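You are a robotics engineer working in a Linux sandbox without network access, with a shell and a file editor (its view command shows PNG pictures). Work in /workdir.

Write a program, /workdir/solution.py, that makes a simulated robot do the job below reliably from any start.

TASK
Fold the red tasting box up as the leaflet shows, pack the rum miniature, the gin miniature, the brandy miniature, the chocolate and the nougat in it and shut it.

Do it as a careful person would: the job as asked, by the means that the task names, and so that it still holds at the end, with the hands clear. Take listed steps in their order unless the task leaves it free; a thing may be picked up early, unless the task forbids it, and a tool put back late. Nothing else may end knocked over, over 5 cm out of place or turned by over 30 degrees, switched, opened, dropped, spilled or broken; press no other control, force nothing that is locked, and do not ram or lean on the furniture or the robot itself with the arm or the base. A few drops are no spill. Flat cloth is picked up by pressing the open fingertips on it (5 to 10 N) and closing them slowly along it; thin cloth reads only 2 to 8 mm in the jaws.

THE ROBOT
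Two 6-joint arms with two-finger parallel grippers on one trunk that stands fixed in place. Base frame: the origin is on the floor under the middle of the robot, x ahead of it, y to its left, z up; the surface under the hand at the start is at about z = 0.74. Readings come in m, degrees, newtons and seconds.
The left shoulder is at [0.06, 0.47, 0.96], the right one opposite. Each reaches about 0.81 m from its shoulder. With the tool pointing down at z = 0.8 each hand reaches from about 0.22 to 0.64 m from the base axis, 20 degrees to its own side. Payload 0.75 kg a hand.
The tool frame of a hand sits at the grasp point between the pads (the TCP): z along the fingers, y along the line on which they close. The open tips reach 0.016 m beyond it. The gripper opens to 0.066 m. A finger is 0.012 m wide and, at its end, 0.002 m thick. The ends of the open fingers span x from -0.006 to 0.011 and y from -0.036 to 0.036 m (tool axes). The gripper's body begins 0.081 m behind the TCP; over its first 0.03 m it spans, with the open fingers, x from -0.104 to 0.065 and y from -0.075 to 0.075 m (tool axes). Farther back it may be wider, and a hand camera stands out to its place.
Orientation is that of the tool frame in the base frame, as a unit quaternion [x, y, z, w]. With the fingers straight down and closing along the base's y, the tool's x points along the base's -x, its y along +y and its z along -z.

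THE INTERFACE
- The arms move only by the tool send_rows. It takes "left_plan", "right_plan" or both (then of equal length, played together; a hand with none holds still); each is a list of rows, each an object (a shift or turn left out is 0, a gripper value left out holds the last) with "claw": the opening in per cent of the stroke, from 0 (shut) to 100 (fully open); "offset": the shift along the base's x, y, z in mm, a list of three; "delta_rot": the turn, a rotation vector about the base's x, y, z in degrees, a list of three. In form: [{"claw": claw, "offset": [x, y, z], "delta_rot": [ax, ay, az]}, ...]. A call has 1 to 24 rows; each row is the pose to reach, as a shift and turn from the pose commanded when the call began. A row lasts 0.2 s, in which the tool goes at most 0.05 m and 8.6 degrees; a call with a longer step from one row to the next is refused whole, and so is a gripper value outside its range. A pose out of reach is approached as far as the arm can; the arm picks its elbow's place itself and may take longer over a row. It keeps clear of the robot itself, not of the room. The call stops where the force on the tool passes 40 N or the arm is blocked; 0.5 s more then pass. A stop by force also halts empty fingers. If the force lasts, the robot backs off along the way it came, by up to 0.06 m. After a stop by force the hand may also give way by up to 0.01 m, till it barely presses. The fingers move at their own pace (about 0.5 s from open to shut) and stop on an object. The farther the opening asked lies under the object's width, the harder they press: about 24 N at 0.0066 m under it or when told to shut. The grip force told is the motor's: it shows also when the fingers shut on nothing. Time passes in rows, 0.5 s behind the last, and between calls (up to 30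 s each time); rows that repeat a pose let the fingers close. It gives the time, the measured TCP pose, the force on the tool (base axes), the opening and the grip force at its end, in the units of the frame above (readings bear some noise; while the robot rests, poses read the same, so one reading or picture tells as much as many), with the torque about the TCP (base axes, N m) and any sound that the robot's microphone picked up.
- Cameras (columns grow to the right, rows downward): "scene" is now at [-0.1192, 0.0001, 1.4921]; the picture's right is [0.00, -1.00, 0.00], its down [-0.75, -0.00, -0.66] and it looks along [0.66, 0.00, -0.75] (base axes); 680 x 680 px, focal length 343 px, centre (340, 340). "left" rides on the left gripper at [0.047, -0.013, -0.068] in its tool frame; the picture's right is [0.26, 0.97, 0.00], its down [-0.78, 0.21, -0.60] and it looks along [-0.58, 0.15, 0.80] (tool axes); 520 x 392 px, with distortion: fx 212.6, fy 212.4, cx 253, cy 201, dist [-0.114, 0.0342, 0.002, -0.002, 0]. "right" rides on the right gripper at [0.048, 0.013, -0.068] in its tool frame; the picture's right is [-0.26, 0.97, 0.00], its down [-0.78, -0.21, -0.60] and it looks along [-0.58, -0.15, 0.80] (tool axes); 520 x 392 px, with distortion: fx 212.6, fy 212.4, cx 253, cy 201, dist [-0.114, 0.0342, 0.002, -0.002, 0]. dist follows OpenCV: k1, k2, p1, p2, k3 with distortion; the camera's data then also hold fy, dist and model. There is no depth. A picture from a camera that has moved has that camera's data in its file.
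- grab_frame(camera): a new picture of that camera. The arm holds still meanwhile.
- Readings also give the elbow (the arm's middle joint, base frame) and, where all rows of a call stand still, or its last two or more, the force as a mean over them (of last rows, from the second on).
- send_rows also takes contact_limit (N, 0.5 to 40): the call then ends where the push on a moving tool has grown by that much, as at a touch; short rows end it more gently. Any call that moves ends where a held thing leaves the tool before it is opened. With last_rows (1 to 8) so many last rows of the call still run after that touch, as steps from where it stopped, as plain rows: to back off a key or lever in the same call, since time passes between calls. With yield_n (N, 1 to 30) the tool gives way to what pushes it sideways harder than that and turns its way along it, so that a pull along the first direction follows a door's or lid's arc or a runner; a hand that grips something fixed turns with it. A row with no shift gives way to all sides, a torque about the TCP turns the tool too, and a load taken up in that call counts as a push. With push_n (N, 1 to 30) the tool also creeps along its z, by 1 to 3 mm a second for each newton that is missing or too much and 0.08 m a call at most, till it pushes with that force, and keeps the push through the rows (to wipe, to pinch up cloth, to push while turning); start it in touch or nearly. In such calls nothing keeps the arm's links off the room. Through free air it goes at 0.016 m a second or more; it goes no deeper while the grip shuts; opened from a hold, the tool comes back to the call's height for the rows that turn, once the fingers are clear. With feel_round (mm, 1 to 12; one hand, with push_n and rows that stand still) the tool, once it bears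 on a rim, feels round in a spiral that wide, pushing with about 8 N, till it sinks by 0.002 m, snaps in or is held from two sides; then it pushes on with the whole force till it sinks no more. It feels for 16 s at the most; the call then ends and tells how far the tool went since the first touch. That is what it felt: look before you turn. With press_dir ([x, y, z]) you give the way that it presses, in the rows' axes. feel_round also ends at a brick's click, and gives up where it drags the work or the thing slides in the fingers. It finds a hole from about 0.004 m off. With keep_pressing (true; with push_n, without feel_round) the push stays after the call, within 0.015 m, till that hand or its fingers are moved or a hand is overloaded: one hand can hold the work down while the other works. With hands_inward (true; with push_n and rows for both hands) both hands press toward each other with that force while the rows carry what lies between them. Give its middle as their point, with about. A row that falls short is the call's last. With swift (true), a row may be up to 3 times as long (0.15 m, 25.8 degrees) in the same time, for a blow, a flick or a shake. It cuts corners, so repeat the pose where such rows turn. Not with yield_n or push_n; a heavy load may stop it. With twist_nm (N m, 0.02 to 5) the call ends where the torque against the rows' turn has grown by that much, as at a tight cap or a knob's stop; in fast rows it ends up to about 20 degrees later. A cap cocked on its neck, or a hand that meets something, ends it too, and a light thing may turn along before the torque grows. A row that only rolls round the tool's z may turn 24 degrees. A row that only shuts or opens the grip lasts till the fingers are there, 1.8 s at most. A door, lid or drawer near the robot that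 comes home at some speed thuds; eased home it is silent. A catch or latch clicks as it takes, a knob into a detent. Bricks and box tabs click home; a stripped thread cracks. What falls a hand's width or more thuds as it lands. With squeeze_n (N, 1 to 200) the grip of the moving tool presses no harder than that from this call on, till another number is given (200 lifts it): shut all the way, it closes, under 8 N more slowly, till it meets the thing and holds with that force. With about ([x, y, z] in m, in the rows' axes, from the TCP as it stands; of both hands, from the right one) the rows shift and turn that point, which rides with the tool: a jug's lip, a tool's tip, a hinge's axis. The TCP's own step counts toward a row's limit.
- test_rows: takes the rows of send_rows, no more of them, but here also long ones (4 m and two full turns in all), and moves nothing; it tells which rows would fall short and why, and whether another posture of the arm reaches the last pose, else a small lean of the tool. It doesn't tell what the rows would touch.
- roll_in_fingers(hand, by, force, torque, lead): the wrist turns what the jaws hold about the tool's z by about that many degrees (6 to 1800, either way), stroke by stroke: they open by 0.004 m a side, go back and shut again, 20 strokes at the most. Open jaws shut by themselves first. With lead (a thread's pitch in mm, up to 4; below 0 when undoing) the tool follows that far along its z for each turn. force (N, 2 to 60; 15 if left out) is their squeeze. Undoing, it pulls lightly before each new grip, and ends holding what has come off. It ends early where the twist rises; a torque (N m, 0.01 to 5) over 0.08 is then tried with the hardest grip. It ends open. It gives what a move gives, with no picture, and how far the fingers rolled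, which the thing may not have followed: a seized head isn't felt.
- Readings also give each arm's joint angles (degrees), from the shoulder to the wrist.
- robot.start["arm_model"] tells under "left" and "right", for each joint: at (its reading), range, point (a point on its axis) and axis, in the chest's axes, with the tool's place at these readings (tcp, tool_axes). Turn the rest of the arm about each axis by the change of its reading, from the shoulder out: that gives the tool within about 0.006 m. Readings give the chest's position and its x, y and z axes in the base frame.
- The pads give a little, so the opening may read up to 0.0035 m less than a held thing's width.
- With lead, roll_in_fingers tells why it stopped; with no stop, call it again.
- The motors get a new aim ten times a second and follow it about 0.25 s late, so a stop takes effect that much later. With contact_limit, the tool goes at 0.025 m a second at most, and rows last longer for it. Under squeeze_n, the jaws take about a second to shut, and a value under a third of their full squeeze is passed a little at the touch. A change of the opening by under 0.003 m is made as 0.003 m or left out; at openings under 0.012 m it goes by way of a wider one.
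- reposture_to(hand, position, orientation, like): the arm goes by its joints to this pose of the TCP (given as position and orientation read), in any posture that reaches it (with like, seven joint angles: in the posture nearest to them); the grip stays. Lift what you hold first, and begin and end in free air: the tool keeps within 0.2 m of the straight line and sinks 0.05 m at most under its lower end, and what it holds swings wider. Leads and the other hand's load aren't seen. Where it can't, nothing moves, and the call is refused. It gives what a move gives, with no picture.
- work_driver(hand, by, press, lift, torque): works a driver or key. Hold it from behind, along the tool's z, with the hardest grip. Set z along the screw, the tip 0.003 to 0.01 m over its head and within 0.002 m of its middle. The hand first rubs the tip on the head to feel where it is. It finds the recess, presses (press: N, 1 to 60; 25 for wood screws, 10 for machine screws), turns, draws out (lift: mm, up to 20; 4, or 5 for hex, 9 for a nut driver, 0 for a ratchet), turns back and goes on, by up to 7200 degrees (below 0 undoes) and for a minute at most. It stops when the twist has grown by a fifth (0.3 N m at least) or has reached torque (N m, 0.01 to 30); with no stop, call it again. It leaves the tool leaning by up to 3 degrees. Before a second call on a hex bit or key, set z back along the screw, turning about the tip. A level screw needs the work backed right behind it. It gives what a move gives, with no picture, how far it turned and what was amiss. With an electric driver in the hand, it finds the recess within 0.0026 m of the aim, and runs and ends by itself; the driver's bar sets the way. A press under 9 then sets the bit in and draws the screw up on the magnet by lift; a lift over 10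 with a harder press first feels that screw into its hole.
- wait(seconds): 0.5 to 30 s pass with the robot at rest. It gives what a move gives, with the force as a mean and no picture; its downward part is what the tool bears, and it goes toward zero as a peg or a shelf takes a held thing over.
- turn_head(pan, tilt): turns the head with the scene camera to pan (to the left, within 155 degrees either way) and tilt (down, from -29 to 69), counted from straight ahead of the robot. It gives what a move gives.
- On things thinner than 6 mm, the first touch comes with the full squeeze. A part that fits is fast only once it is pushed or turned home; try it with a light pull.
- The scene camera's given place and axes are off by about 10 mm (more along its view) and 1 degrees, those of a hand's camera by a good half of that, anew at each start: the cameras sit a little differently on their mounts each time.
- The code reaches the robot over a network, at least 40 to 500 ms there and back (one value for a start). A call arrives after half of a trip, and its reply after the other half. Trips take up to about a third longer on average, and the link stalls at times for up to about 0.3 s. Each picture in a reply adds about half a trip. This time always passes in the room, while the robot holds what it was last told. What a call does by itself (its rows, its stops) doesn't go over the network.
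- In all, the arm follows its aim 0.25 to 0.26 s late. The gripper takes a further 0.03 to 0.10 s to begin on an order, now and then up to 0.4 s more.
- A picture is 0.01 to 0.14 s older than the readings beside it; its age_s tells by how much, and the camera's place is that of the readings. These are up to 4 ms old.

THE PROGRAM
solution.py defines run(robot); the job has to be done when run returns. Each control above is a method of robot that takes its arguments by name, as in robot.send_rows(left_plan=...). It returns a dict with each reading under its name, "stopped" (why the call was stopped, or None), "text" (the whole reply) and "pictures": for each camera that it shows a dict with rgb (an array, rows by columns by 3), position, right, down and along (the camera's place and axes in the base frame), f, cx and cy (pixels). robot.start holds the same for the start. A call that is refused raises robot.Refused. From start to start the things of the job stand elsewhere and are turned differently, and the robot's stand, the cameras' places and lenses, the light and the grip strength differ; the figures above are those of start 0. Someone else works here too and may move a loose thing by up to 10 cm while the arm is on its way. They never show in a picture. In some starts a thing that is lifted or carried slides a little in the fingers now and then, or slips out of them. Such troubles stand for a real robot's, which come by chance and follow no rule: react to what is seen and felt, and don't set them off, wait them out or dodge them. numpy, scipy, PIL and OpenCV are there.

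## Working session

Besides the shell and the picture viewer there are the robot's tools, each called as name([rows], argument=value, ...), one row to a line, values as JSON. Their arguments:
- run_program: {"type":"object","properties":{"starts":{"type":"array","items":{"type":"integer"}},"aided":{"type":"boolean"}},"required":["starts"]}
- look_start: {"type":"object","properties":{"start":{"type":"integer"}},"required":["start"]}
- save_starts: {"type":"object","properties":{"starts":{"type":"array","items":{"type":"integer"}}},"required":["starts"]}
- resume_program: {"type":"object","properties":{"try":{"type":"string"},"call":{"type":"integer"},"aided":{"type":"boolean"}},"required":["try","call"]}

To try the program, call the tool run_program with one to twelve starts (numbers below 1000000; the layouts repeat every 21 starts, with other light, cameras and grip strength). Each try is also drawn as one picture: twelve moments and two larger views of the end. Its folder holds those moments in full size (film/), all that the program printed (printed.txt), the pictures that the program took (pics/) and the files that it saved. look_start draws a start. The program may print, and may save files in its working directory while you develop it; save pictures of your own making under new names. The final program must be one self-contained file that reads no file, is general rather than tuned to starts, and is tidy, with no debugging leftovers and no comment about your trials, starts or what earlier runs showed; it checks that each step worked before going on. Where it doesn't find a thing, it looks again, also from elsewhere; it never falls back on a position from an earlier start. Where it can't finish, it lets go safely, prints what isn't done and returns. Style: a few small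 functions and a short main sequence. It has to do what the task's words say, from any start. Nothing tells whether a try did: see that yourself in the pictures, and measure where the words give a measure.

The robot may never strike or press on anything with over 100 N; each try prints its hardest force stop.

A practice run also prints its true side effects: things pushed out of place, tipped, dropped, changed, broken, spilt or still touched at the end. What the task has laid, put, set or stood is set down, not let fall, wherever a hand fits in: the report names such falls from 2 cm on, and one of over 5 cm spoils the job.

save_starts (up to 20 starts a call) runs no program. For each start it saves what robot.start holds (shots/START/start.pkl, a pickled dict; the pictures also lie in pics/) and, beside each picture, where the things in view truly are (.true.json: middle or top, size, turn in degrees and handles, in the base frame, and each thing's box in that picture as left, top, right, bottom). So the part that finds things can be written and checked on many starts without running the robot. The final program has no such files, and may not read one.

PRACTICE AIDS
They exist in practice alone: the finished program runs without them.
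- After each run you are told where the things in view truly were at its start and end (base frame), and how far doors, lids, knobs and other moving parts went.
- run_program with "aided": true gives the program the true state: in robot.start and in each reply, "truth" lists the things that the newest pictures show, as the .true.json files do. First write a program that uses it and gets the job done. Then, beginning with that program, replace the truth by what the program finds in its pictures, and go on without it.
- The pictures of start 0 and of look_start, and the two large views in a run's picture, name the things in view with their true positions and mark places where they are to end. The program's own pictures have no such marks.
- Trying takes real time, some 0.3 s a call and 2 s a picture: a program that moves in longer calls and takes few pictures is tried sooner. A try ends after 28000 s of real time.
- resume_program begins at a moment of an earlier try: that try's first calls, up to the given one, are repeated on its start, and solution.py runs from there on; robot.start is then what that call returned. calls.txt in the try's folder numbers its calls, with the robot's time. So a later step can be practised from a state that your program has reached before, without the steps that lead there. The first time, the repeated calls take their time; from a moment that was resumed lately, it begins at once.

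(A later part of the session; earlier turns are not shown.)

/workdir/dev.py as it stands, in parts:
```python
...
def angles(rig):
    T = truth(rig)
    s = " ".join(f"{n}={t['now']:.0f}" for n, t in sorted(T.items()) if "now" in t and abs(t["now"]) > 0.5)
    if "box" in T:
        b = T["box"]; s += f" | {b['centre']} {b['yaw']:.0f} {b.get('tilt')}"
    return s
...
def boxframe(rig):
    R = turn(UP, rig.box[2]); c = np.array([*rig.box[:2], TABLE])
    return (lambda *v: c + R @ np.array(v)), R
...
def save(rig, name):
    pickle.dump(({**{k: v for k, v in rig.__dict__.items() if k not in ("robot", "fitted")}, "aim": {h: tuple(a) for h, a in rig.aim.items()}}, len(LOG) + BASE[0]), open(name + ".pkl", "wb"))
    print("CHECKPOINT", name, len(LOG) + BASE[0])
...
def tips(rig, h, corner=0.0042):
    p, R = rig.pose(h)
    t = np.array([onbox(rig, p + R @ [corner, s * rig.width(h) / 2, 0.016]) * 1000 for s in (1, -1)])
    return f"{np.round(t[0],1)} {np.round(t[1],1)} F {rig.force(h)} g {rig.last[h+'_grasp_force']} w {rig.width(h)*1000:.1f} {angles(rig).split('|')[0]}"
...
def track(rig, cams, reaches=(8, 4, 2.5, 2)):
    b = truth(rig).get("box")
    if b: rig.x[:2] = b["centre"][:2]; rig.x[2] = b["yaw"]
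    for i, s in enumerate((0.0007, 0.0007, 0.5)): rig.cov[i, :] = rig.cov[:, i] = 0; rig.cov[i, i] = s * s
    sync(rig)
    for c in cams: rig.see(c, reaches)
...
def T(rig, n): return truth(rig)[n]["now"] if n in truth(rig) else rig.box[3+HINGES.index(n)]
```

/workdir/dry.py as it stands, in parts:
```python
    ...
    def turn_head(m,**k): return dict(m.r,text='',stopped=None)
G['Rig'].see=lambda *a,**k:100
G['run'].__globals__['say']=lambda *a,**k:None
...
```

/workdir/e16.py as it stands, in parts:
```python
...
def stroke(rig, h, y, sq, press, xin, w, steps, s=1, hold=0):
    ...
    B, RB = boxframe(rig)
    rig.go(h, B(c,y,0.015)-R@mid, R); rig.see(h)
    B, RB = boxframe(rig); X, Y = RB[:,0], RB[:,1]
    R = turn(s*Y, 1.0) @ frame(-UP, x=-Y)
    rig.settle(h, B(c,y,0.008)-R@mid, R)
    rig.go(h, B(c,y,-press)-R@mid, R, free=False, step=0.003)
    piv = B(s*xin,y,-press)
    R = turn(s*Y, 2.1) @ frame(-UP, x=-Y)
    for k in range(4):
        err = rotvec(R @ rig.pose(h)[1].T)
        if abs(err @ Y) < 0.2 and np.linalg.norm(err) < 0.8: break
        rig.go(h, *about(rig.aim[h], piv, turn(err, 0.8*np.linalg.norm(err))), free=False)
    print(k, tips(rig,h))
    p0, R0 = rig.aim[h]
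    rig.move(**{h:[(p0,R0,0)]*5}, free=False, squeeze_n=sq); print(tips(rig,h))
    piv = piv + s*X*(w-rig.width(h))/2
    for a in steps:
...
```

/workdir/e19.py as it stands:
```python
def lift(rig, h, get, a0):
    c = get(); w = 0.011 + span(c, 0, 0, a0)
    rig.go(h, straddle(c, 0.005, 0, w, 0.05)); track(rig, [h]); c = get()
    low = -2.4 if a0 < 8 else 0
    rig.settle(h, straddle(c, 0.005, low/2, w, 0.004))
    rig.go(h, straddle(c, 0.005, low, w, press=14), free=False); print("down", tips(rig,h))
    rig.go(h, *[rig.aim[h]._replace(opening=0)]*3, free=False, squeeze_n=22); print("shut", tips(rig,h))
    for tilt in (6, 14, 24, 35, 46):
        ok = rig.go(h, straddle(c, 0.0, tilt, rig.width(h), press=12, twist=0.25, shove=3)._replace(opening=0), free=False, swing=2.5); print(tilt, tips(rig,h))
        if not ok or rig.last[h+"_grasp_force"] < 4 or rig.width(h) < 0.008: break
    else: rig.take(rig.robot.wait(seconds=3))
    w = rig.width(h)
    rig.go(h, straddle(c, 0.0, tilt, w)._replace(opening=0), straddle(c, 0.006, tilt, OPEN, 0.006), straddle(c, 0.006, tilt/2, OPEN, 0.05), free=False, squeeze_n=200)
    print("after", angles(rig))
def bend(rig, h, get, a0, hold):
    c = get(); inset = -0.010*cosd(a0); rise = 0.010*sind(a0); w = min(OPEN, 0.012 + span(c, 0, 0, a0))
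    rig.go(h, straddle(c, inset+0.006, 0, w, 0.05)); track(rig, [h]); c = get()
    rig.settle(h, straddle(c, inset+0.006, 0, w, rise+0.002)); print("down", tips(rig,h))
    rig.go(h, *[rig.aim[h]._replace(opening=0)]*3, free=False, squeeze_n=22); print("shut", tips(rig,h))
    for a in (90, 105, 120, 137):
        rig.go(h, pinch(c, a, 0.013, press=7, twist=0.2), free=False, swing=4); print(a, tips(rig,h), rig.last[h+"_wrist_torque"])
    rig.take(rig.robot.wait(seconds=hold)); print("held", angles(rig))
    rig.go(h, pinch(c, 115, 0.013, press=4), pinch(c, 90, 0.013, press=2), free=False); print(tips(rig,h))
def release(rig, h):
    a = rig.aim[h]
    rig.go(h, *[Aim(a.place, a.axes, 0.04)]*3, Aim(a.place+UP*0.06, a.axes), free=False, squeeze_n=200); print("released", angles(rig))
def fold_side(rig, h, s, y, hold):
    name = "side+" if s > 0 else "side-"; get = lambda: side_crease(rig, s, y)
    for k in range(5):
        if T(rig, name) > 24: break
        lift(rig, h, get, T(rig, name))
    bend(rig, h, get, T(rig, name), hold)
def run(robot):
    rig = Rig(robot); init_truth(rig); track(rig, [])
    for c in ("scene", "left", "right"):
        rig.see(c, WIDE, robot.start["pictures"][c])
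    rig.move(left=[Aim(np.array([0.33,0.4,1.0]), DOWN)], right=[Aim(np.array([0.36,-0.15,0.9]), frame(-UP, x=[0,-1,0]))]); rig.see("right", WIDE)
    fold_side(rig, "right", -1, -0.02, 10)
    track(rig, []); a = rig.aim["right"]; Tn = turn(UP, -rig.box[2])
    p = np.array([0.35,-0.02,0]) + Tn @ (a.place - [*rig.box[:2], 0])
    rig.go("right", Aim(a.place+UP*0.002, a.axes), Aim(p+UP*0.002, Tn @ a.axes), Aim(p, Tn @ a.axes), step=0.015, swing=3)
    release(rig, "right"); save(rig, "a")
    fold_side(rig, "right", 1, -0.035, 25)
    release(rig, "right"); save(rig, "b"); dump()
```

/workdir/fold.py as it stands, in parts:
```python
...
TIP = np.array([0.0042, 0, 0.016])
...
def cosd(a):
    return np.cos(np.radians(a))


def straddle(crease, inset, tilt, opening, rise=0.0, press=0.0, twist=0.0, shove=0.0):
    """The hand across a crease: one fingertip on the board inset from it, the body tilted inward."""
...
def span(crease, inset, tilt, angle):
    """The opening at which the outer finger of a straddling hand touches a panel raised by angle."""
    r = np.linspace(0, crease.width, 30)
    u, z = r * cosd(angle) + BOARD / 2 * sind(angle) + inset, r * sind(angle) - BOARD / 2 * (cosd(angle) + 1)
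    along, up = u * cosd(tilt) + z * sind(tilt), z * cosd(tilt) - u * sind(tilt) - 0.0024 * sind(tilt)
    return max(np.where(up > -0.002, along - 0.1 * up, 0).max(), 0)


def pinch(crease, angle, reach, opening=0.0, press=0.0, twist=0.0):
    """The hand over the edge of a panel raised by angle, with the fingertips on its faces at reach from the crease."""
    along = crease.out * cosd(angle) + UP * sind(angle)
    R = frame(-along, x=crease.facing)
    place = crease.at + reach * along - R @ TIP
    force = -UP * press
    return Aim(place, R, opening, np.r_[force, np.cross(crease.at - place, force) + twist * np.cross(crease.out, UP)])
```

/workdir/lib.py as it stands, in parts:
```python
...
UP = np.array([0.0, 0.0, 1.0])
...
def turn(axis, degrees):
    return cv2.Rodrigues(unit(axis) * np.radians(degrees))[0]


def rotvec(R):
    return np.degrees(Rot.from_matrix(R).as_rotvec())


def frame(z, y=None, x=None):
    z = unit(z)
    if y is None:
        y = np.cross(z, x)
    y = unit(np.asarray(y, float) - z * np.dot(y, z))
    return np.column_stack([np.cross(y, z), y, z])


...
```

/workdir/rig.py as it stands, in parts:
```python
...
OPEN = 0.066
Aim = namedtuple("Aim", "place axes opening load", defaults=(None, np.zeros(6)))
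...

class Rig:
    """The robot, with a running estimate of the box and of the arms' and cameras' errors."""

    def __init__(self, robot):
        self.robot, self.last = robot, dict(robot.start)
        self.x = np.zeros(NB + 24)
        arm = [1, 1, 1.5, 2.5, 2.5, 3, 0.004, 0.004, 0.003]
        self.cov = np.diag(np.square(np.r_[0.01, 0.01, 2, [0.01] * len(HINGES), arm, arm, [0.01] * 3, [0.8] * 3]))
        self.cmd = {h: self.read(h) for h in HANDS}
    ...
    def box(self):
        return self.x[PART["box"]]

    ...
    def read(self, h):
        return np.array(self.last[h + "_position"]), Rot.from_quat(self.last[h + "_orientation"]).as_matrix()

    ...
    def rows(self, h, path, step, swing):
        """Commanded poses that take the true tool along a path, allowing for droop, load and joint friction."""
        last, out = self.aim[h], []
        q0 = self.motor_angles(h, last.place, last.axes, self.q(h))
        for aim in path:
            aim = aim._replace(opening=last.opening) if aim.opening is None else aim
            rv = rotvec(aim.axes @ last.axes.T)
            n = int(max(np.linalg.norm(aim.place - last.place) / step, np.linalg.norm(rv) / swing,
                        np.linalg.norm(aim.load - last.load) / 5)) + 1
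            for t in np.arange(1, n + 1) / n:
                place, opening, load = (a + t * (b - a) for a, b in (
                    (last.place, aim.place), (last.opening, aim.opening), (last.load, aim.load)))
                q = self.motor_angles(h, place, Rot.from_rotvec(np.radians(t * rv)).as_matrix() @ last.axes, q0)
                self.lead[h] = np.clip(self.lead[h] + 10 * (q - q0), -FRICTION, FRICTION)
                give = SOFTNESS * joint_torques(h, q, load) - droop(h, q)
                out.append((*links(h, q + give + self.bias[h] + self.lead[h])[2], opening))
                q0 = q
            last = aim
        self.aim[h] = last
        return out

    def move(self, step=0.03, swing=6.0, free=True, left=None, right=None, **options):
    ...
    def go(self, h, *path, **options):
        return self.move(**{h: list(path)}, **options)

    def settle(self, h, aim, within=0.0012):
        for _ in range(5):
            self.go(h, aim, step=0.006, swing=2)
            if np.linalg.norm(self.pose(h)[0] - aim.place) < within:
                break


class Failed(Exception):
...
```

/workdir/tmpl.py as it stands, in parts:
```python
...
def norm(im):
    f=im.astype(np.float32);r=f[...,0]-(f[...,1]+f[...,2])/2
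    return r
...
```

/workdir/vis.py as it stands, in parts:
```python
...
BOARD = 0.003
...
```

run_program(starts=[8], aided=true)

```text
start 8: the program crashed; ended at 1 s after 1 calls; force stops 0; side effects: none; picture: runs/027_start8/film.png
truly, at the start (base frame, m): red tasting box middle [0.461, -0.058, 0.741], turned 7.0 degrees; rum miniature middle [0.403, -0.472, 0.75], turned -166.0 degrees; red tasting box inside top [0.46, -0.056, 0.743], turned 7.0 degrees; gin miniature middle [0.594, -0.274, 0.75], turned -63.0 degrees; brandy miniature middle [0.32, -0.268, 0.75], turned 177.0 degrees; chocolate middle [0.566, 0.335, 0.749], turned 4.0 degrees; nougat middle [0.46, 0.41, 0.749], turned 108.0 degrees; red tasting box left front ear middle [0.348, -0.175, 0.741], turned to -0.0 degrees (shut 90.0, open 0.0); red tasting box left back ear middle [0.324, 0.026, 0.741], turned to 0.0 degrees (shut 90.0, open 0.0); red tasting box left lid wing middle [0.322, 0.126, 0.741], turned to 0.0 degrees (shut 90.0, open 0.0); red tasting box inner wall middle [0.479, -0.212, 0.741], turned to -0.0 degrees (shut 90.0, open 0.0); red tasting box wall top middle [0.476, -0.185, 0.741], turned to -0.0 degrees (shut 90.0, open 0.0); red tasting box back wall middle [0.449, 0.042, 0.741], turned to -0.0 degrees (shut 90.0, open 0.0); red tasting box lid middle [0.437, 0.137, 0.741], turned to 0.0 degrees (shut 90.0, open 0.0); red tasting box front wall middle [0.473, -0.158, 0.741], turned to -0.0 degrees (shut 90.0, open 0.0); red tasting box left side middle [0.336, -0.073, 0.741], turned to 0.0 degrees (shut 90.0, open 0.0)
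truly, at the end (base frame, m): red tasting box middle [0.461, -0.058, 0.741], turned 7.0 degrees; rum miniature middle [0.403, -0.472, 0.75], turned -166.0 degrees; red tasting box inside top [0.46, -0.056, 0.743], turned 7.0 degrees; gin miniature middle [0.594, -0.274, 0.75], turned -63.0 degrees; brandy miniature middle [0.32, -0.268, 0.75], turned 177.0 degrees; chocolate middle [0.566, 0.335, 0.749], turned 4.0 degrees; nougat middle [0.46, 0.41, 0.749], turned 108.0 degrees; red tasting box left front ear middle [0.348, -0.175, 0.741], turned to -0.0 degrees (shut 90.0, open 0.0); red tasting box left back ear middle [0.324, 0.026, 0.741], turned to 0.0 degrees (shut 90.0, open 0.0); red tasting box left lid wing middle [0.322, 0.126, 0.741], turned to 0.0 degrees (shut 90.0, open 0.0); red tasting box inner wall middle [0.479, -0.212, 0.741], turned to -0.0 degrees (shut 90.0, open 0.0); red tasting box wall top middle [0.476, -0.185, 0.741], turned to -0.0 degrees (shut 90.0, open 0.0); red tasting box back wall middle [0.449, 0.042, 0.741], turned to -0.0 degrees (shut 90.0, open 0.0); red tasting box lid middle [0.437, 0.137, 0.741], turned to 0.0 degrees (shut 90.0, open 0.0); red tasting box front wall middle [0.473, -0.158, 0.741], turned to -0.0 degrees (shut 90.0, open 0.0); red tasting box left side middle [0.336, -0.073, 0.741], turned to 0.0 degrees (shut 90.0, open 0.0)
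truly, parts that move: red tasting box left front ear turns from 90 (shut) to 0 (open) degrees: -0 at the start, -0 to -0 on the way, -0 at the end; red tasting box left back ear turns from 90 (shut) to 0 (open) degrees: 0 at the start, 0 to 0 on the way, 0 at the end; red tasting box left lid wing turns from 90 (shut) to 0 (open) degrees: 0 at the start, 0 to 0 on the way, 0 at the end; red tasting box inner wall turns from 90 (shut) to 0 (open) degrees: -0 at the start, -0 to -0 on the way, -0 at the end; red tasting box wall top turns from 90 (shut) to 0 (open) degrees: -0 at the start, -0 to -0 on the way, -0 at the end; red tasting box back wall turns from 90 (shut) to 0 (open) degrees: -0 at the start, -0 to -0 on the way, -0 at the end; red tasting box lid turns from 90 (shut) to 0 (open) degrees: 0 at the start, 0 to 0 on the way, 0 at the end; red tasting box front wall turns from 90 (shut) to 0 (open) degrees: -0 at the start, -0 to -0 on the way, -0 at the end
see1 scene n=363 box=[ 0.4611 -0.058   6.9469]  | true  | [0.461, -0.058, 0.741] 7 0
see2 left n=293 box=[ 0.4611 -0.0581  7.0181]  | true  | [0.461, -0.058, 0.741] 7 0
see3 right n=174 box=[ 0.4611 -0.058   7.021 ]  | true  | [0.461, -0.058, 0.741] 7 0
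Traceback (most recent call last):
  File "solution.py", line 588, in run
    rig.move(left=[Aim(np.array([0.33,0.4,1.0]), DOWN)], right=[Aim(np.array([0.36,-0.15,0.9]), frame(-UP, x=[0,-1,0]))]); rig.see("right", WIDE)
    ~~~~~~~~^^^^^^^^^^^^^^^^^^^^^^^^^^^^^^^^^^^^^^^^^^^^^^^^^^^^^^^^^^^^^^^^^^^^^^^^^^^^^^^^^^^^^^^^^^^^^^^^^^^^^^^^^^^^^
  File "solution.py", line 400, in move
    reply = self.take(self.robot.send_rows(**options, **{h + "_plan": [
                      ~~~~~~~~~~~~~~~~~~~~^^^^^^^^^^^^^^^^^^^^^^^^^^^^^
Refused: row 1 steps farther than a row can; nothing moved
```

```bash
cd /workdir && python3 - <<'E'
s=open('rig.py').read()
s=s.replace('''        self.aim[h] = last
        return out
''','''        self.aim[h] = last
        return in_short_steps(self.cmd[h], out)
''')
s=s.replace('''class Rig:''','''def in_short_steps(start, rows):
    out, (p0, R0) = [], start
    for p, R, opening in rows:
        rv = rotvec(R @ R0.T)
        n = int(max(np.linalg.norm(p - p0) / 0.047, np.linalg.norm(rv) / 8.2)) + 1
        out += [(p0 + t * (p - p0), spun(t * rv) @ R0, opening) for t in np.arange(1, n + 1) / n]
        p0, R0 = p, R
    return out


class Rig:''')
s=s.replace("Rot.from_rotvec(np.radians(t * rv)).as_matrix() @ last.axes","spun(t * rv) @ last.axes")
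open('rig.py','w').write(s)
s=open('lib.py').read()
s=s.replace('''def rotvec(R):''','''def spun(vector):
    return cv2.Rodrigues(np.radians(vector))[0]


def rotvec(R):''')
open('lib.py','w').write(s)
s=open('e19.py').read()
s=s.replace('''def bend(rig, h, get, a0, hold):''','''def carry(rig, h, x, y, yaw):
    a = rig.aim[h]; Tn = turn(UP, yaw-rig.box[2])
    p = np.array([x,y,0]) + Tn @ (a.place - [*rig.box[:2], 0])
    rig.go(h, Aim(a.place+UP*0.002, a.axes), Aim(p+UP*0.002, Tn @ a.axes), Aim(p, Tn @ a.axes), step=0.015, swing=3, free=False)
    rig.x[:3] = x, y, yaw; print("carried", tips(rig,h), angles(rig))
def bend(rig, h, get, a0, hold, to=None):''')
s=s.replace('''        rig.go(h, pinch(c, a, 0.013, press=7, twist=0.2), free=False, swing=4); print(a, tips(rig,h), rig.last[h+"_wrist_torque"])
''','''        rig.go(h, pinch(c, a, 0.013, press=7, twist=0.2), free=False, swing=4); print(a, tips(rig,h), rig.last[h+"_wrist_torque"])
        if a == 105 and to: track(rig, []); carry(rig, h, *to); c = get()
''')
s=s.replace("pinch(c, 90, 0.013, press=2)","pinch(c, 100, 0.013, press=2)")
s=s.replace("def fold_side(rig, h, s, y, hold):","def fold_side(rig, h, s, y, hold, to=None):").replace("T(rig, name), hold)","T(rig, name), hold, to)")
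a=s.index('    fold_side(rig, "right", -1'); b=s.index('    release(rig, "right"); save(rig, "a")')
s=s[:a]+'''    fold_side(rig, "right", -1, -0.02, 10, (0.39,-0.04,0))
    carry(rig, "right", 0.35, -0.02, 0)
'''+s[b:]
open('e19.py','w').write(s)
s=open('dry.py').read()
s=s.replace("G['Rig'].see=","G['run'].__globals__['track']=lambda *a,**k:None\nG['Rig'].see=")
open('dry.py','w').write(s)
E
./mk e19.py && python3 dry.py 8 2>&1 | grep -E '!!|dry|Fail|Error' | head
```

```text
dry ok 114 calls
```

run_program(starts=[8], aided=true)

```text
start 8: the program crashed; ended at 105 s after 68 calls; force stops 0; side effects: none; picture: runs/028_start8/film.png
truly, at the start (base frame, m): red tasting box middle [0.461, -0.058, 0.741], turned 7.0 degrees; rum miniature middle [0.403, -0.472, 0.75], turned -166.0 degrees; red tasting box inside top [0.46, -0.056, 0.743], turned 7.0 degrees; gin miniature middle [0.594, -0.274, 0.75], turned -63.0 degrees; brandy miniature middle [0.32, -0.268, 0.75], turned 177.0 degrees; chocolate middle [0.566, 0.335, 0.749], turned 4.0 degrees; nougat middle [0.46, 0.41, 0.749], turned 108.0 degrees; red tasting box left front ear middle [0.348, -0.175, 0.741], turned to -0.0 degrees (shut 90.0, open 0.0); red tasting box left back ear middle [0.324, 0.026, 0.741], turned to 0.0 degrees (shut 90.0, open 0.0); red tasting box left lid wing middle [0.322, 0.126, 0.741], turned to 0.0 degrees (shut 90.0, open 0.0); red tasting box inner wall middle [0.479, -0.212, 0.741], turned to -0.0 degrees (shut 90.0, open 0.0); red tasting box wall top middle [0.476, -0.185, 0.741], turned to -0.0 degrees (shut 90.0, open 0.0); red tasting box back wall middle [0.449, 0.042, 0.741], turned to -0.0 degrees (shut 90.0, open 0.0); red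 tasting box lid middle [0.437, 0.137, 0.741], turned to 0.0 degrees (shut 90.0, open 0.0); red tasting box front wall middle [0.473, -0.158, 0.741], turned to -0.0 degrees (shut 90.0, open 0.0); red tasting box left side middle [0.336, -0.073, 0.741], turned to 0.0 degrees (shut 90.0, open 0.0)
truly, at the end (base frame, m): red tasting box middle [0.533, -0.035, 0.742], turned 7.0 degrees; rum miniature middle [0.403, -0.472, 0.75], turned -166.0 degrees; red tasting box inside top [0.532, -0.034, 0.743], turned 7.0 degrees; gin miniature middle [0.594, -0.274, 0.75], turned -63.0 degrees; brandy miniature middle [0.32, -0.268, 0.75], turned 177.0 degrees; chocolate middle [0.566, 0.335, 0.749], turned 4.0 degrees; nougat middle [0.46, 0.41, 0.749], turned 108.0 degrees; red tasting box left side middle [0.408, -0.051, 0.742], turned to 0.0 degrees (shut 90.0, open 0.0); red tasting box left front ear middle [0.421, -0.153, 0.742], turned to 0.1 degrees (shut 90.0, open 0.0); red tasting box left back ear middle [0.395, 0.048, 0.742], turned to 0.1 degrees (shut 90.0, open 0.0); red tasting box front wall middle [0.545, -0.135, 0.742], turned to 0.0 degrees (shut 90.0, open 0.0); red tasting box back wall middle [0.52, 0.065, 0.741], turned to -0.0 degrees (shut 90.0, open 0.0); red tasting box wall top middle [0.549, -0.163, 0.742], turned to -0.0 degrees (shut 90.0, open 0.0); red tasting box inner wall middle [0.552, -0.189, 0.742], turned to -0.0 degrees (shut 90.0, open 0.0); red tasting box right side middle [0.657, -0.019, 0.741], turned to -0.0 degrees (shut 90.0, open 0.0); red tasting box left lid wing middle [0.393, 0.148, 0.742], turned to 0.0 degrees (shut 90.0, open 0.0)
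truly, parts that move: red tasting box left front ear turns from 90 (shut) to 0 (open) degrees: -0 at the start, -0 to 0.1 on the way, 0.1 at the end; red tasting box left back ear turns from 90 (shut) to 0 (open) degrees: 0 at the start, 0 to 0.2 on the way, 0.1 at the end; red tasting box left lid wing turns from 90 (shut) to 0 (open) degrees: 0 at the start, 0 to 0 on the way, 0 at the end; red tasting box inner wall turns from 90 (shut) to 0 (open) degrees: -0 at the start, -0 to -0 on the way, -0 at the end; red tasting box wall top turns from 90 (shut) to 0 (open) degrees: -0 at the start, -0 to -0 on the way, -0 at the end; red tasting box back wall turns from 90 (shut) to 0 (open) degrees: -0 at the start, -0 to 0.1 on the way, -0 at the end; red tasting box lid turns from 90 (shut) to 0 (open) degrees: 0 at the start, 0 to 0 on the way, 0 at the end; red tasting box front wall turns from 90 (shut) to 0 (open) degrees: -0 at the start, -0 to -0 on the way, 0 at the end
 box=[ 0.5322 -0.0353  7.2687]  | true  | [0.532, -0.035, 0.742] 7 0
down [-117.7  -19.     5.4] [-105.8  -19.     5.4] F [-4.3 -5.4  0.9] g 0.1 w 11.9  
shut [-111.3  -19.1    4.8] [-111.3  -19.1    4.8] F [-4.8 -5.7  1.7] g 7.9 w 0.0  
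90 [-107.9  -22.8    3.3] [-107.9  -22.8    3.3] F [-6.3 -5.6  2. ] g 7.0 w 0.0   [0.04, 0.01, -0.08]
105 [-104.7  -21.6    4.2] [-104.7  -21.6    4.2] F [-7.2 -5.5  2.4] g 7.3 w 0.0   [0.02, -0.07, -0.07]
carried [-100.3  -22.1   13.3] [-100.3  -22.1   13.3] F [0.9 1.4 1.4] g 7.7 w 0.0    | [0.533, -0.035, 0.742] 7 0
120 [-97.3 -25.4   3.6] [-97.3 -25.4   3.6] F [-3.8 -4.1  1.5] g 7.1 w 0.0   [-0.06, -0.05, -0.06]
137 [-96.  -25.2   1.8] [-96.  -25.2   1.8] F [-6.7 -7.8  4.8] g 7.1 w 0.0   [0.04, 0.0, 0.05]
held  | [0.533, -0.035, 0.742] 7 0
[-100.1  -22.6   12.4] [-100.1  -22.6   12.4] F [ 4.   5.7 -3. ] g 6.8 w 0.0  
carried [-101.4  -22.5   12.6] [-101.4  -22.5   12.6] F [0.5 1.6 1. ] g 7.3 w 0.0    | [0.533, -0.035, 0.742] 7 0
released  | [0.533, -0.035, 0.742] 7 0
CHECKPOINT a 66
see11 right n=85 box=[ 0.5327 -0.0349  7.2965]  | true  | [0.533, -0.035, 0.742] 7 0
Traceback (most recent call last):
  File "solution.py", line 612, in run
    fold_side(rig, "right", 1, -0.035, 25)
    ~~~~~~~~~^^^^^^^^^^^^^^^^^^^^^^^^^^^^^
  File "solution.py", line 602, in fold_side
    lift(rig, h, get, T(rig, name))
    ~~~~^^^^^^^^^^^^^^^^^^^^^^^^^^^
  File "solution.py", line 570, in lift
    rig.settle(h, straddle(c, 0.005, low/2, w, 0.004))
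    ~~~~~~~~~~^^^^^^^^^^^^^^^^^^^^^^^^^^^^^^^^^^^^^^^^
  File "solution.py", line 435, in settle
    self.go(h, aim, step=0.006, swing=2)
    ~~~~~~~^^^^^^^^^^^^^^^^^^^^^^^^^^^^^
  File "solution.py", line 431, in go
    return self.move(**{h: list(path)}, **options)
           ~~~~~~~~~^^^^^^^^^^^^^^^^^^^^^^^^^^^^^^
  File "solution.py", line 410, in move
    plans = {h: self.rows(h, path, step, swing) for h, path in zip(HANDS, (left, right)) if path}
                ~~~~~~~~~^^^^^^^^^^^^^^^^^^^^^^
  File "solution.py", line 398, in rows
    q = self.motor_angles(h, place, spun(t * rv) @ last.axes, q0)
  File "solution.py", line 383, in motor_angles
    raise Failed(f"the {h} hand can't reach {np.round(p, 3)}")
<run_path>.Failed: the right hand can't reach [ 0.499 -0.051  0.797]
```

```bash
cd /workdir && head -40 runs/028_start8/printed.txt | cut -c1-150; python3 sheet.py 28 2 1 own@3:7
```

```text
see1 scene n=363 box=[ 0.4611 -0.058   6.9469]  | true  | [0.461, -0.058, 0.741] 7 0
see2 left n=293 box=[ 0.4611 -0.0581  7.0181]  | true  | [0.461, -0.058, 0.741] 7 0
see3 right n=174 box=[ 0.4611 -0.058   7.021 ]  | true  | [0.461, -0.058, 0.741] 7 0
see4 right n=330 box=[ 0.4611 -0.058   6.8262]  | true  | [0.461, -0.058, 0.741] 7 0
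see5 right n=105 box=[ 0.4612 -0.0582  6.8614]  | true  | [0.461, -0.058, 0.741] 7 0
down [-108.4  -22.3    2.2] [-96.6 -22.3   2.5] F [-0.6 -0.1 18.1] g 1.3 w 11.9  
shut [-105.4  -21.5    2.7] [-105.4  -21.5    2.7] F [-2.9 -1.8 18.9] g 13.1 w 0.0  
6 [-104.8  -20.3    2.9] [-104.8  -20.3    2.9] F [-7.1 -6.2 12.9] g 12.6 w 0.0  
after  | [0.478, -0.051, 0.742] 8 0
see6 right n=101 box=[ 0.4779 -0.0511  7.9851]  | true  | [0.478, -0.051, 0.742] 8 0
down [-108.   -22.5    2.8] [-96.9 -22.6   3.3] F [ 1.3  0.2 19.6] g 0.2 w 11.2  
shut [-106.8  -21.6    2.6] [-106.8  -21.6    2.6] F [-2.1 -3.6 23.2] g 3.9 w 0.0  
6 [-106.5  -21.4    3.1] [-106.5  -21.4    3.1] F [-8.6 -6.5 19.6] g 1.2 w 0.0  
after  | [0.487, -0.047, 0.741] 9 0
see7 right n=100 box=[ 0.487  -0.0471  8.6571]  | true  | [0.487, -0.047, 0.741] 9 0
down [-107.2  -20.9    2.9] [-96.6 -20.9   3.3] F [ 3.2  2.9 14.2] g 0.1 w 10.6  
shut [-105.6  -20.5    2.8] [-105.6  -20.5    2.8] F [ 0.1  0.7 13.8] g 6.1 w 0.0  
6 [-105.8  -20.1    3. ] [-105.8  -20.1    3. ] F [-7.1 -6.6 17.2] g 6.3 w 0.0  
after  | [0.507, -0.039, 0.742] 11 0
see8 right n=102 box=[ 0.5069 -0.039  10.8124]  | true  | [0.507, -0.039, 0.742] 11 0
down [-109.7  -21.2    3. ] [-98.8 -21.3   3.4] F [6.9 6.4 7.1] g 0.0 w 10.9  
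shut [-108.3  -21.1    2.9] [-108.3  -21.1    2.9] F [ 3.3  3.5 10. ] g 11.0 w 0.0  
6 [-108.1  -20.7    3.1] [-108.1  -20.7    3.1] F [-8.2 -7.7 16.6] g 10.6 w 0.0  
after  | [0.514, -0.039, 0.741] 9 0
see9 right n=102 box=[ 0.514  -0.0388  9.3925]  | true  | [0.514, -0.039, 0.741] 9 0
down [-107.9  -22.2    3. ] [-97.3 -22.2   3.4] F [4.7 3.9 9.5] g 0.0 w 10.6  
shut [-106.9  -21.7    3.1] [-106.9  -21.7    3.1] F [-0.6 -0.4 10.6] g 2.2 w 0.0  
6 [-105.9  -20.8    3.2] [-105.9  -20.8    3.2] F [-10.1  -9.5  19.7] g 1.3 w 0.0  
after  | [0.532, -0.035, 0.742] 7 0
see10 right n=119 box=[ 0.5322 -0.0353  7.2687]  | true  | [0.532, -0.035, 0.742] 7 0
down [-117.7  -19.     5.4] [-105.8  -19.     5.4] F [-4.3 -5.4  0.9] g 0.1 w 11.9  
shut [-111.3  -19.1    4.8] [-111.3  -19.1    4.8] F [-4.8 -5.7  1.7] g 7.9 w 0.0  
90 [-107.9  -22.8    3.3] [-107.9  -22.8    3.3] F [-6.3 -5.6  2. ] g 7.0 w 0.0   [0.04, 0.01, -0.08]
105 [-104.7  -21.6    4.2] [-104.7  -21.6    4.2] F [-7.2 -5.5  2.4] g 7.3 w 0.0   [0.02, -0.07, -0.07]
carried [-100.3  -22.1   13.3] [-100.3  -22.1   13.3] F [0.9 1.4 1.4] g 7.7 w 0.0    | [0.533, -0.035, 0.742] 7 0
120 [-97.3 -25.4   3.6] [-97.3 -25.4   3.6] F [-3.8 -4.1  1.5] g 7.1 w 0.0   [-0.06, -0.05, -0.06]
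137 [-96.  -25.2   1.8] [-96.  -25.2   1.8] F [-6.7 -7.8  4.8] g 7.1 w 0.0   [0.04, 0.0, 0.05]
held  | [0.533, -0.035, 0.742] 7 0
[-100.1  -22.6   12.4] [-100.1  -22.6   12.4] F [ 4.   5.7 -3. ] g 6.8 w 0.0  
carried [-101.4  -22.5   12.6] [-101.4  -22.5   12.6] F [0.5 1.6 1. ] g 7.3 w 0.0    | [0.533, -0.035, 0.742] 7 0
```

```bash
cd /workdir && python3 - <<'E'
s=open('e19.py').read()
s=s.replace("w = 0.011 + span(c, 0, 0, a0)","w = 0.011 + c.width*cosd(a0)").replace("0.012 + span(c, 0, 0, a0)","0.012 + c.width*cosd(a0)")
s=s.replace("straddle(c, 0.0, tilt, w)._replace(opening=0), straddle(c, 0.006, tilt, OPEN, 0.006), straddle(c, 0.006, tilt/2, OPEN, 0.05)",
 "*[straddle(c, 0.0, tilt, w, 0.002)._replace(opening=0)]*2, *[straddle(c, 0.0, tilt, w, 0.004)._replace(opening=OPEN)]*3, straddle(c, 0.0, tilt/2, w, 0.05)._replace(opening=OPEN)")
s=s.replace('''    bend(rig, h, get, T(rig, name), hold, to)''','''    else: raise Failed("no lift")
    bend(rig, h, get, T(rig, name), hold, to)''').replace("for k in range(5):","for k in range(4):")
open('e19.py','w').write(s)
E
./mk e19.py
```

```text
(no output)
```

run_program(starts=[8], aided=true)

```text
start 8: the program crashed; ended at 48 s after 27 calls; force stops 0; side effects: tasting box left side is still touched; picture: runs/029_start8/film.png
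truly, at the start (base frame, m): red tasting box middle [0.461, -0.058, 0.741], turned 7.0 degrees; rum miniature middle [0.403, -0.472, 0.75], turned -166.0 degrees; red tasting box inside top [0.46, -0.056, 0.743], turned 7.0 degrees; gin miniature middle [0.594, -0.274, 0.75], turned -63.0 degrees; brandy miniature middle [0.32, -0.268, 0.75], turned 177.0 degrees; chocolate middle [0.566, 0.335, 0.749], turned 4.0 degrees; nougat middle [0.46, 0.41, 0.749], turned 108.0 degrees; red tasting box left front ear middle [0.348, -0.175, 0.741], turned to -0.0 degrees (shut 90.0, open 0.0); red tasting box left back ear middle [0.324, 0.026, 0.741], turned to 0.0 degrees (shut 90.0, open 0.0); red tasting box left lid wing middle [0.322, 0.126, 0.741], turned to 0.0 degrees (shut 90.0, open 0.0); red tasting box inner wall middle [0.479, -0.212, 0.741], turned to -0.0 degrees (shut 90.0, open 0.0); red tasting box wall top middle [0.476, -0.185, 0.741], turned to -0.0 degrees (shut 90.0, open 0.0); red tasting box back wall middle [0.449, 0.042, 0.741], turned to -0.0 degrees (shut 90.0, open 0.0); red tasting box lid middle [0.437, 0.137, 0.741], turned to 0.0 degrees (shut 90.0, open 0.0); red tasting box front wall middle [0.473, -0.158, 0.741], turned to -0.0 degrees (shut 90.0, open 0.0); red tasting box left side middle [0.336, -0.073, 0.741], turned to 0.0 degrees (shut 90.0, open 0.0)
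truly, at the end (base frame, m): red tasting box middle [0.454, -0.063, 0.741], turned 6.0 degrees; rum miniature middle [0.403, -0.472, 0.75], turned -166.0 degrees; red tasting box inside top [0.454, -0.062, 0.743], turned 6.0 degrees; gin miniature middle [0.594, -0.274, 0.75], turned -63.0 degrees; brandy miniature middle [0.32, -0.268, 0.75], turned 177.0 degrees; chocolate middle [0.566, 0.335, 0.749], turned 4.0 degrees; nougat middle [0.46, 0.41, 0.749], turned 108.0 degrees; red tasting box left side middle [0.33, -0.078, 0.745], turned to 8.3 degrees (shut 90.0, open 0.0); red tasting box left front ear middle [0.341, -0.179, 0.745], turned to 0.4 degrees (shut 90.0, open 0.0); red tasting box left back ear middle [0.319, 0.022, 0.745], turned to 0.1 degrees (shut 90.0, open 0.0); red tasting box front wall middle [0.466, -0.163, 0.742], turned to 0.0 degrees (shut 90.0, open 0.0); red tasting box wall top middle [0.469, -0.191, 0.742], turned to -0.0 degrees (shut 90.0, open 0.0); red tasting box back wall middle [0.443, 0.037, 0.742], turned to 0.0 degrees (shut 90.0, open 0.0); red tasting box inner wall middle [0.472, -0.217, 0.742], turned to -0.0 degrees (shut 90.0, open 0.0); red tasting box left lid wing middle [0.317, 0.122, 0.742], turned to 0.0 degrees (shut 90.0, open 0.0); red tasting box right side middle [0.579, -0.049, 0.742], turned to 0.0 degrees (shut 90.0, open 0.0)
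truly, parts that move: red tasting box left front ear turns from 90 (shut) to 0 (open) degrees: -0 at the start, -0 to 0.4 on the way, 0.4 at the end; red tasting box left back ear turns from 90 (shut) to 0 (open) degrees: 0 at the start, 0 to 0.1 on the way, 0.1 at the end; red tasting box left lid wing turns from 90 (shut) to 0 (open) degrees: 0 at the start, 0 to 0 on the way, 0 at the end; red tasting box inner wall turns from 90 (shut) to 0 (open) degrees: -0 at the start, -0 to -0 on the way, -0 at the end; red tasting box wall top turns from 90 (shut) to 0 (open) degrees: -0 at the start, -0 to -0 on the way, -0 at the end; red tasting box back wall turns from 90 (shut) to 0 (open) degrees: -0 at the start, -0 to -0 on the way, 0 at the end; red tasting box lid turns from 90 (shut) to 0 (open) degrees: 0 at the start, 0 to 0 on the way, -0 at the end; red tasting box front wall turns from 90 (shut) to 0 (open) degrees: -0 at the start, -0 to 0.1 on the way, 0 at the end
742] 7 0
see6 right n=209 box=[ 0.4612 -0.058   7.0701]  | true  | [0.461, -0.058, 0.742] 7 0
down [-156.7  -21.8    0.7] [-98.3 -22.    2.8] F [-3.3 -5.  22.7] g 0.2 w 58.4  
shut [-148.2  -21.4    1. ] [-102.3  -21.6    2.8] F [-0.7 -3.4 20.1] g 21.4 w 45.9  
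6 [-147.7  -20.8    8.7] [-102.5  -20.8    3.5] F [-6.9 -6.5 17.4] g 20.6 w 45.5 side-=9 
14 [-146.3  -20.6   15.1] [-102.2  -20.7    3.9] F [-6.8 -6.9 16.6] g 20.2 w 45.5 side-=17 
24 [-142.6  -19.8   23.2] [-102.8  -19.8    5.4] F [-7.4 -6.2 16.8] g 14.2 w 43.6 side-=26 
35 [-137.6  -19.3   31.1] [-102.2  -19.8    6.4] F [-6.  -5.3 18.5] g 21.0 w 43.2 side-=37 
STOP None ['right hand out of reach, approached as far as the arm can: row 5 (row 5: joint 2 at its end (1 is at the shoulder); short by 0.005 m and 4.0 degrees)']
46 [-119.2  -26.3    6.7] [-119.2  -26.3    6.7] F [-7.4 -5.9  3.5] g 21.5 w 0.0 side-=8 
Traceback (most recent call last):
  File "solution.py", line 610, in run
    fold_side(rig, "right", -1, -0.02, 10, (0.39,-0.04,0))
    ~~~~~~~~~^^^^^^^^^^^^^^^^^^^^^^^^^^^^^^^^^^^^^^^^^^^^^
  File "solution.py", line 602, in fold_side
    lift(rig, h, get, T(rig, name))
    ~~~~^^^^^^^^^^^^^^^^^^^^^^^^^^^
  File "solution.py", line 578, in lift
    rig.go(h, *[straddle(c, 0.0, tilt, w, 0.002)._replace(opening=0)]*2, *[straddle(c, 0.0, tilt, w, 0.004)._replace(opening=OPEN)]*3, straddle(c, 0.0, tilt/2, w, 0.05)._replace(opening=OPEN), free=False, squeeze_n=200)
    ~~~~~~^^^^^^^^^^^^^^^^^^^^^^^^^^^^^^^^^^^^^^^^^^^^^^^^^^^^^^^^^^^^^^^^^^^^^^^^^^^^^^^^^^^^^^^^^^^^^^^^^^^^^^^^^^^^^^^^^^^^^^^^^^^^^^^^^^^^^^^^^^^^^^^^^^^^^^^^^^^^^^^^^^^^^^^^^^^^^^^^^^^^^^^^^^^^^^^^^^^^^^^^^^^^^^^^^
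  File "solution.py", line 431, in go
    return self.move(**{h: list(path)}, **options)
           ~~~~~~~~~^^^^^^^^^^^^^^^^^^^^^^^^^^^^^^
  File "solution.py", line 410, in move
    plans = {h: self.rows(h, path, step, swing) for h, path in zip(HANDS, (left, right)) if path}
                ~~~~~~~~~^^^^^^^^^^^^^^^^^^^^^^
  File "solution.py", line 398, in rows
    q = self.motor_angles(h, place, spun(t * rv) @ last.axes, q0)
  File "solution.py", line 383, in motor_angles
    raise Failed(f"the {h} hand can't reach {np.round(p, 3)}")
<run_path>.Failed: the right hand can't reach [ 0.374 -0.085  0.758]
```

```bash
cd /workdir && python3 - <<'E'
s=open('e19.py').read()
s=s.replace('''def carry(''','''def slide(rig, h, x, y, yaw):
    B, RB = boxframe(rig); R = frame(-UP, x=-RB[:,1]); p = B(-0.02,-0.04,BOARD) - R@TIP; ld = np.r_[-4*UP,0,0,0]
    rig.go(h, Aim(p+UP*0.03, R, OPEN)); rig.settle(h, Aim(p+UP*0.003, R)); rig.go(h, Aim(p, R, None, ld), free=False); print("slide", tips(rig,h))
    Tn = turn(UP, yaw-rig.box[2]); p = np.array([x,y,0]) + Tn @ (p - [*rig.box[:2], 0])
    rig.go(h, Aim(p, Tn@R, None, ld), free=False, step=0.01, swing=2); print("slid", tips(rig,h), angles(rig))
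    rig.go(h, Aim(p+UP*0.05, Tn@R), free=False); track(rig, [h])
def carry(''')
s=s.replace('''    fold_side(rig, "right", -1''','''    slide(rig, "right", 0.42, -0.06, 0)
    fold_side(rig, "right", -1''').replace("low, w, press=14","low, w, press=10").replace("press=12, twist=0.25, shove=3","press=9, twist=0.25, shove=3").replace("(6, 14, 24, 35, 46)","(12, 28, 44)")
open('e19.py','w').write(s)
E
./mk e19.py
```

```text
(no output)
```

run_program(starts=[8], aided=true)

```text
start 8: the program crashed; ended at 90 s after 50 calls; force stops 0; side effects: none; picture: runs/030_start8/film.png
truly, at the start (base frame, m): red tasting box middle [0.461, -0.058, 0.741], turned 7.0 degrees; rum miniature middle [0.403, -0.472, 0.75], turned -166.0 degrees; red tasting box inside top [0.46, -0.056, 0.743], turned 7.0 degrees; gin miniature middle [0.594, -0.274, 0.75], turned -63.0 degrees; brandy miniature middle [0.32, -0.268, 0.75], turned 177.0 degrees; chocolate middle [0.566, 0.335, 0.749], turned 4.0 degrees; nougat middle [0.46, 0.41, 0.749], turned 108.0 degrees; red tasting box left front ear middle [0.348, -0.175, 0.741], turned to -0.0 degrees (shut 90.0, open 0.0); red tasting box left back ear middle [0.324, 0.026, 0.741], turned to 0.0 degrees (shut 90.0, open 0.0); red tasting box left lid wing middle [0.322, 0.126, 0.741], turned to 0.0 degrees (shut 90.0, open 0.0); red tasting box inner wall middle [0.479, -0.212, 0.741], turned to -0.0 degrees (shut 90.0, open 0.0); red tasting box wall top middle [0.476, -0.185, 0.741], turned to -0.0 degrees (shut 90.0, open 0.0); red tasting box back wall middle [0.449, 0.042, 0.741], turned to -0.0 degrees (shut 90.0, open 0.0); red tasting box lid middle [0.437, 0.137, 0.741], turned to 0.0 degrees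 (shut 90.0, open 0.0); red tasting box front wall middle [0.473, -0.158, 0.741], turned to -0.0 degrees (shut 90.0, open 0.0); red tasting box left side middle [0.336, -0.073, 0.741], turned to 0.0 degrees (shut 90.0, open 0.0)
truly, at the end (base frame, m): red tasting box middle [0.518, -0.035, 0.742], turned 9.0 degrees; rum miniature middle [0.403, -0.472, 0.75], turned -166.0 degrees; red tasting box inside top [0.517, -0.033, 0.743], turned 9.0 degrees; gin miniature middle [0.594, -0.274, 0.75], turned -63.0 degrees; brandy miniature middle [0.32, -0.268, 0.75], turned 177.0 degrees; chocolate middle [0.566, 0.335, 0.749], turned 4.0 degrees; nougat middle [0.46, 0.41, 0.749], turned 108.0 degrees; red tasting box left side middle [0.393, -0.054, 0.744], turned to 5.3 degrees (shut 90.0, open 0.0); red tasting box left front ear middle [0.409, -0.155, 0.744], turned to 0.2 degrees (shut 90.0, open 0.0); red tasting box left back ear middle [0.378, 0.045, 0.744], turned to 0.2 degrees (shut 90.0, open 0.0); red tasting box front wall middle [0.533, -0.134, 0.742], turned to 0.1 degrees (shut 90.0, open 0.0); red tasting box wall top middle [0.537, -0.161, 0.742], turned to -0.0 degrees (shut 90.0, open 0.0); red tasting box back wall middle [0.502, 0.065, 0.742], turned to -0.0 degrees (shut 90.0, open 0.0); red tasting box inner wall middle [0.541, -0.188, 0.742], turned to -0.0 degrees (shut 90.0, open 0.0); red tasting box left lid wing middle [0.373, 0.145, 0.742], turned to 0.3 degrees (shut 90.0, open 0.0); red tasting box lid middle [0.488, 0.159, 0.742], turned to 0.0 degrees (shut 90.0, open 0.0)
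truly, parts that move: red tasting box left front ear turns from 90 (shut) to 0 (open) degrees: -0 at the start, -0 to 0.3 on the way, 0.2 at the end; red tasting box left back ear turns from 90 (shut) to 0 (open) degrees: 0 at the start, 0 to 0.2 on the way, 0.2 at the end; red tasting box left lid wing turns from 90 (shut) to 0 (open) degrees: 0 at the start, 0 to 0.3 on the way, 0.3 at the end; red tasting box inner wall turns from 90 (shut) to 0 (open) degrees: -0 at the start, -0 to -0 on the way, -0 at the end; red tasting box wall top turns from 90 (shut) to 0 (open) degrees: -0 at the start, -0 to -0 on the way, -0 at the end; red tasting box back wall turns from 90 (shut) to 0 (open) degrees: -0 at the start, -0 to 0.1 on the way, -0 at the end; red tasting box lid turns from 90 (shut) to 0 (open) degrees: 0 at the start, -0.1 to 0 on the way, 0 at the end; red tasting box front wall turns from 90 (shut) to 0 (open) degrees: -0 at the start, -0 to 0.1 on the way, 0.1 at the end
7 0
see4 right n=331 box=[ 0.4611 -0.058   6.8336]  | true  | [0.461, -0.058, 0.741] 7 0
slide [-52.4 -41.3   3.1] [ 12.9 -40.9   2.9] F [1.2 3.1 8.4] g 0.0 w 65.3  
slid [-97.3 -29.1   3.4] [-31.8 -37.    3. ] F [ 4.7  5.  -2.7] g 0.1 w 66.0    | [0.458, -0.059, 0.742] 7 0
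see5 right n=213 box=[ 0.4583 -0.0591  6.5726]  | true  | [0.458, -0.059, 0.742] 7 0
see6 right n=218 box=[ 0.4582 -0.0592  6.6409]  | true  | [0.458, -0.059, 0.742] 7 0
down [-155.7  -22.9    0.4] [-97.  -23.1   2.8] F [-1.1 -2.  16.2] g 0.1 w 58.7  
shut [-147.6  -22.4    0.8] [-102.5  -22.4    2.9] F [ 0.1 -1.4 16. ] g 21.4 w 45.2  
12 [-122.4  -23.2    5.5] [-113.   -23.3    3.5] F [-1.5 -2.3  6.3] g 0.2 w 9.6  
after  | [0.461, -0.058, 0.741] 7 0
see7 right n=213 box=[ 0.4612 -0.0583  6.9611]  | true  | [0.461, -0.058, 0.741] 7 0
down [-154.6  -22.4    0.9] [-96.8 -22.1   2.9] F [-1.4 -1.  17.5] g 0.0 w 57.8  
shut [-145.6  -21.6    1. ] [-107.   -21.5    2.7] F [-1.3 -1.  17.2] g 21.6 w 38.6  
12 [-117.1  -20.8    3.5] [-117.1  -20.8    3.5] F [-2.4 -2.   5. ] g 5.4 w 0.0  
after  | [0.469, -0.055, 0.742] 7 0
see8 right n=212 box=[ 0.4689 -0.0551  7.4652]  | true  | [0.469, -0.055, 0.742] 7 0
down [-155.7  -22.4    0.4] [-97.1 -22.7   3. ] F [ 1.2  1.4 16.8] g 0.0 w 58.7  
shut [-147.9  -22.7    1.1] [-105.7  -22.9    3. ] F [ 1.  -0.2 17.6] g 20.5 w 42.2  
12 [-121.3  -23.1    4.8] [-117.1  -23.2    3.9] F [-0.3  1.   5.1] g 0.5 w 4.3  
after  | [0.484, -0.047, 0.742] 9 0
see9 right n=202 box=[ 0.4839 -0.0471  9.0985]  | true  | [0.484, -0.047, 0.742] 9 0
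down [-155.7  -21.8    0.7] [-97.1 -22.1   3. ] F [ 1.5  1.3 16.1] g 0.0 w 58.7  
shut [-147.8  -22.1    0.6] [-102.4  -22.3    2.9] F [ 1.8  1.8 15.8] g 21.6 w 45.5  
12 [-146.9  -21.2   13. ] [-102.4  -21.3    3.6] F [-5.3 -4.9 11.9] g 20.9 w 45.5 side-=15 
28 [-119.1  -24.7    5.7] [-119.1  -24.7    5.7] F [-0.3 -0.8  2.5] g 15.5 w 0.0 side-=5 
after side-=5 | [0.518, -0.035, 0.742] 9 0
Traceback (most recent call last):
  File "solution.py", line 617, in run
    fold_side(rig, "right", -1, -0.02, 10, (0.39,-0.04,0))
    ~~~~~~~~~^^^^^^^^^^^^^^^^^^^^^^^^^^^^^^^^^^^^^^^^^^^^^
  File "solution.py", line 609, in fold_side
    else: raise Failed("no lift")
          ^^^^^^^^^^^^^^^^^^^^^^^
<run_path>.Failed: no lift
```

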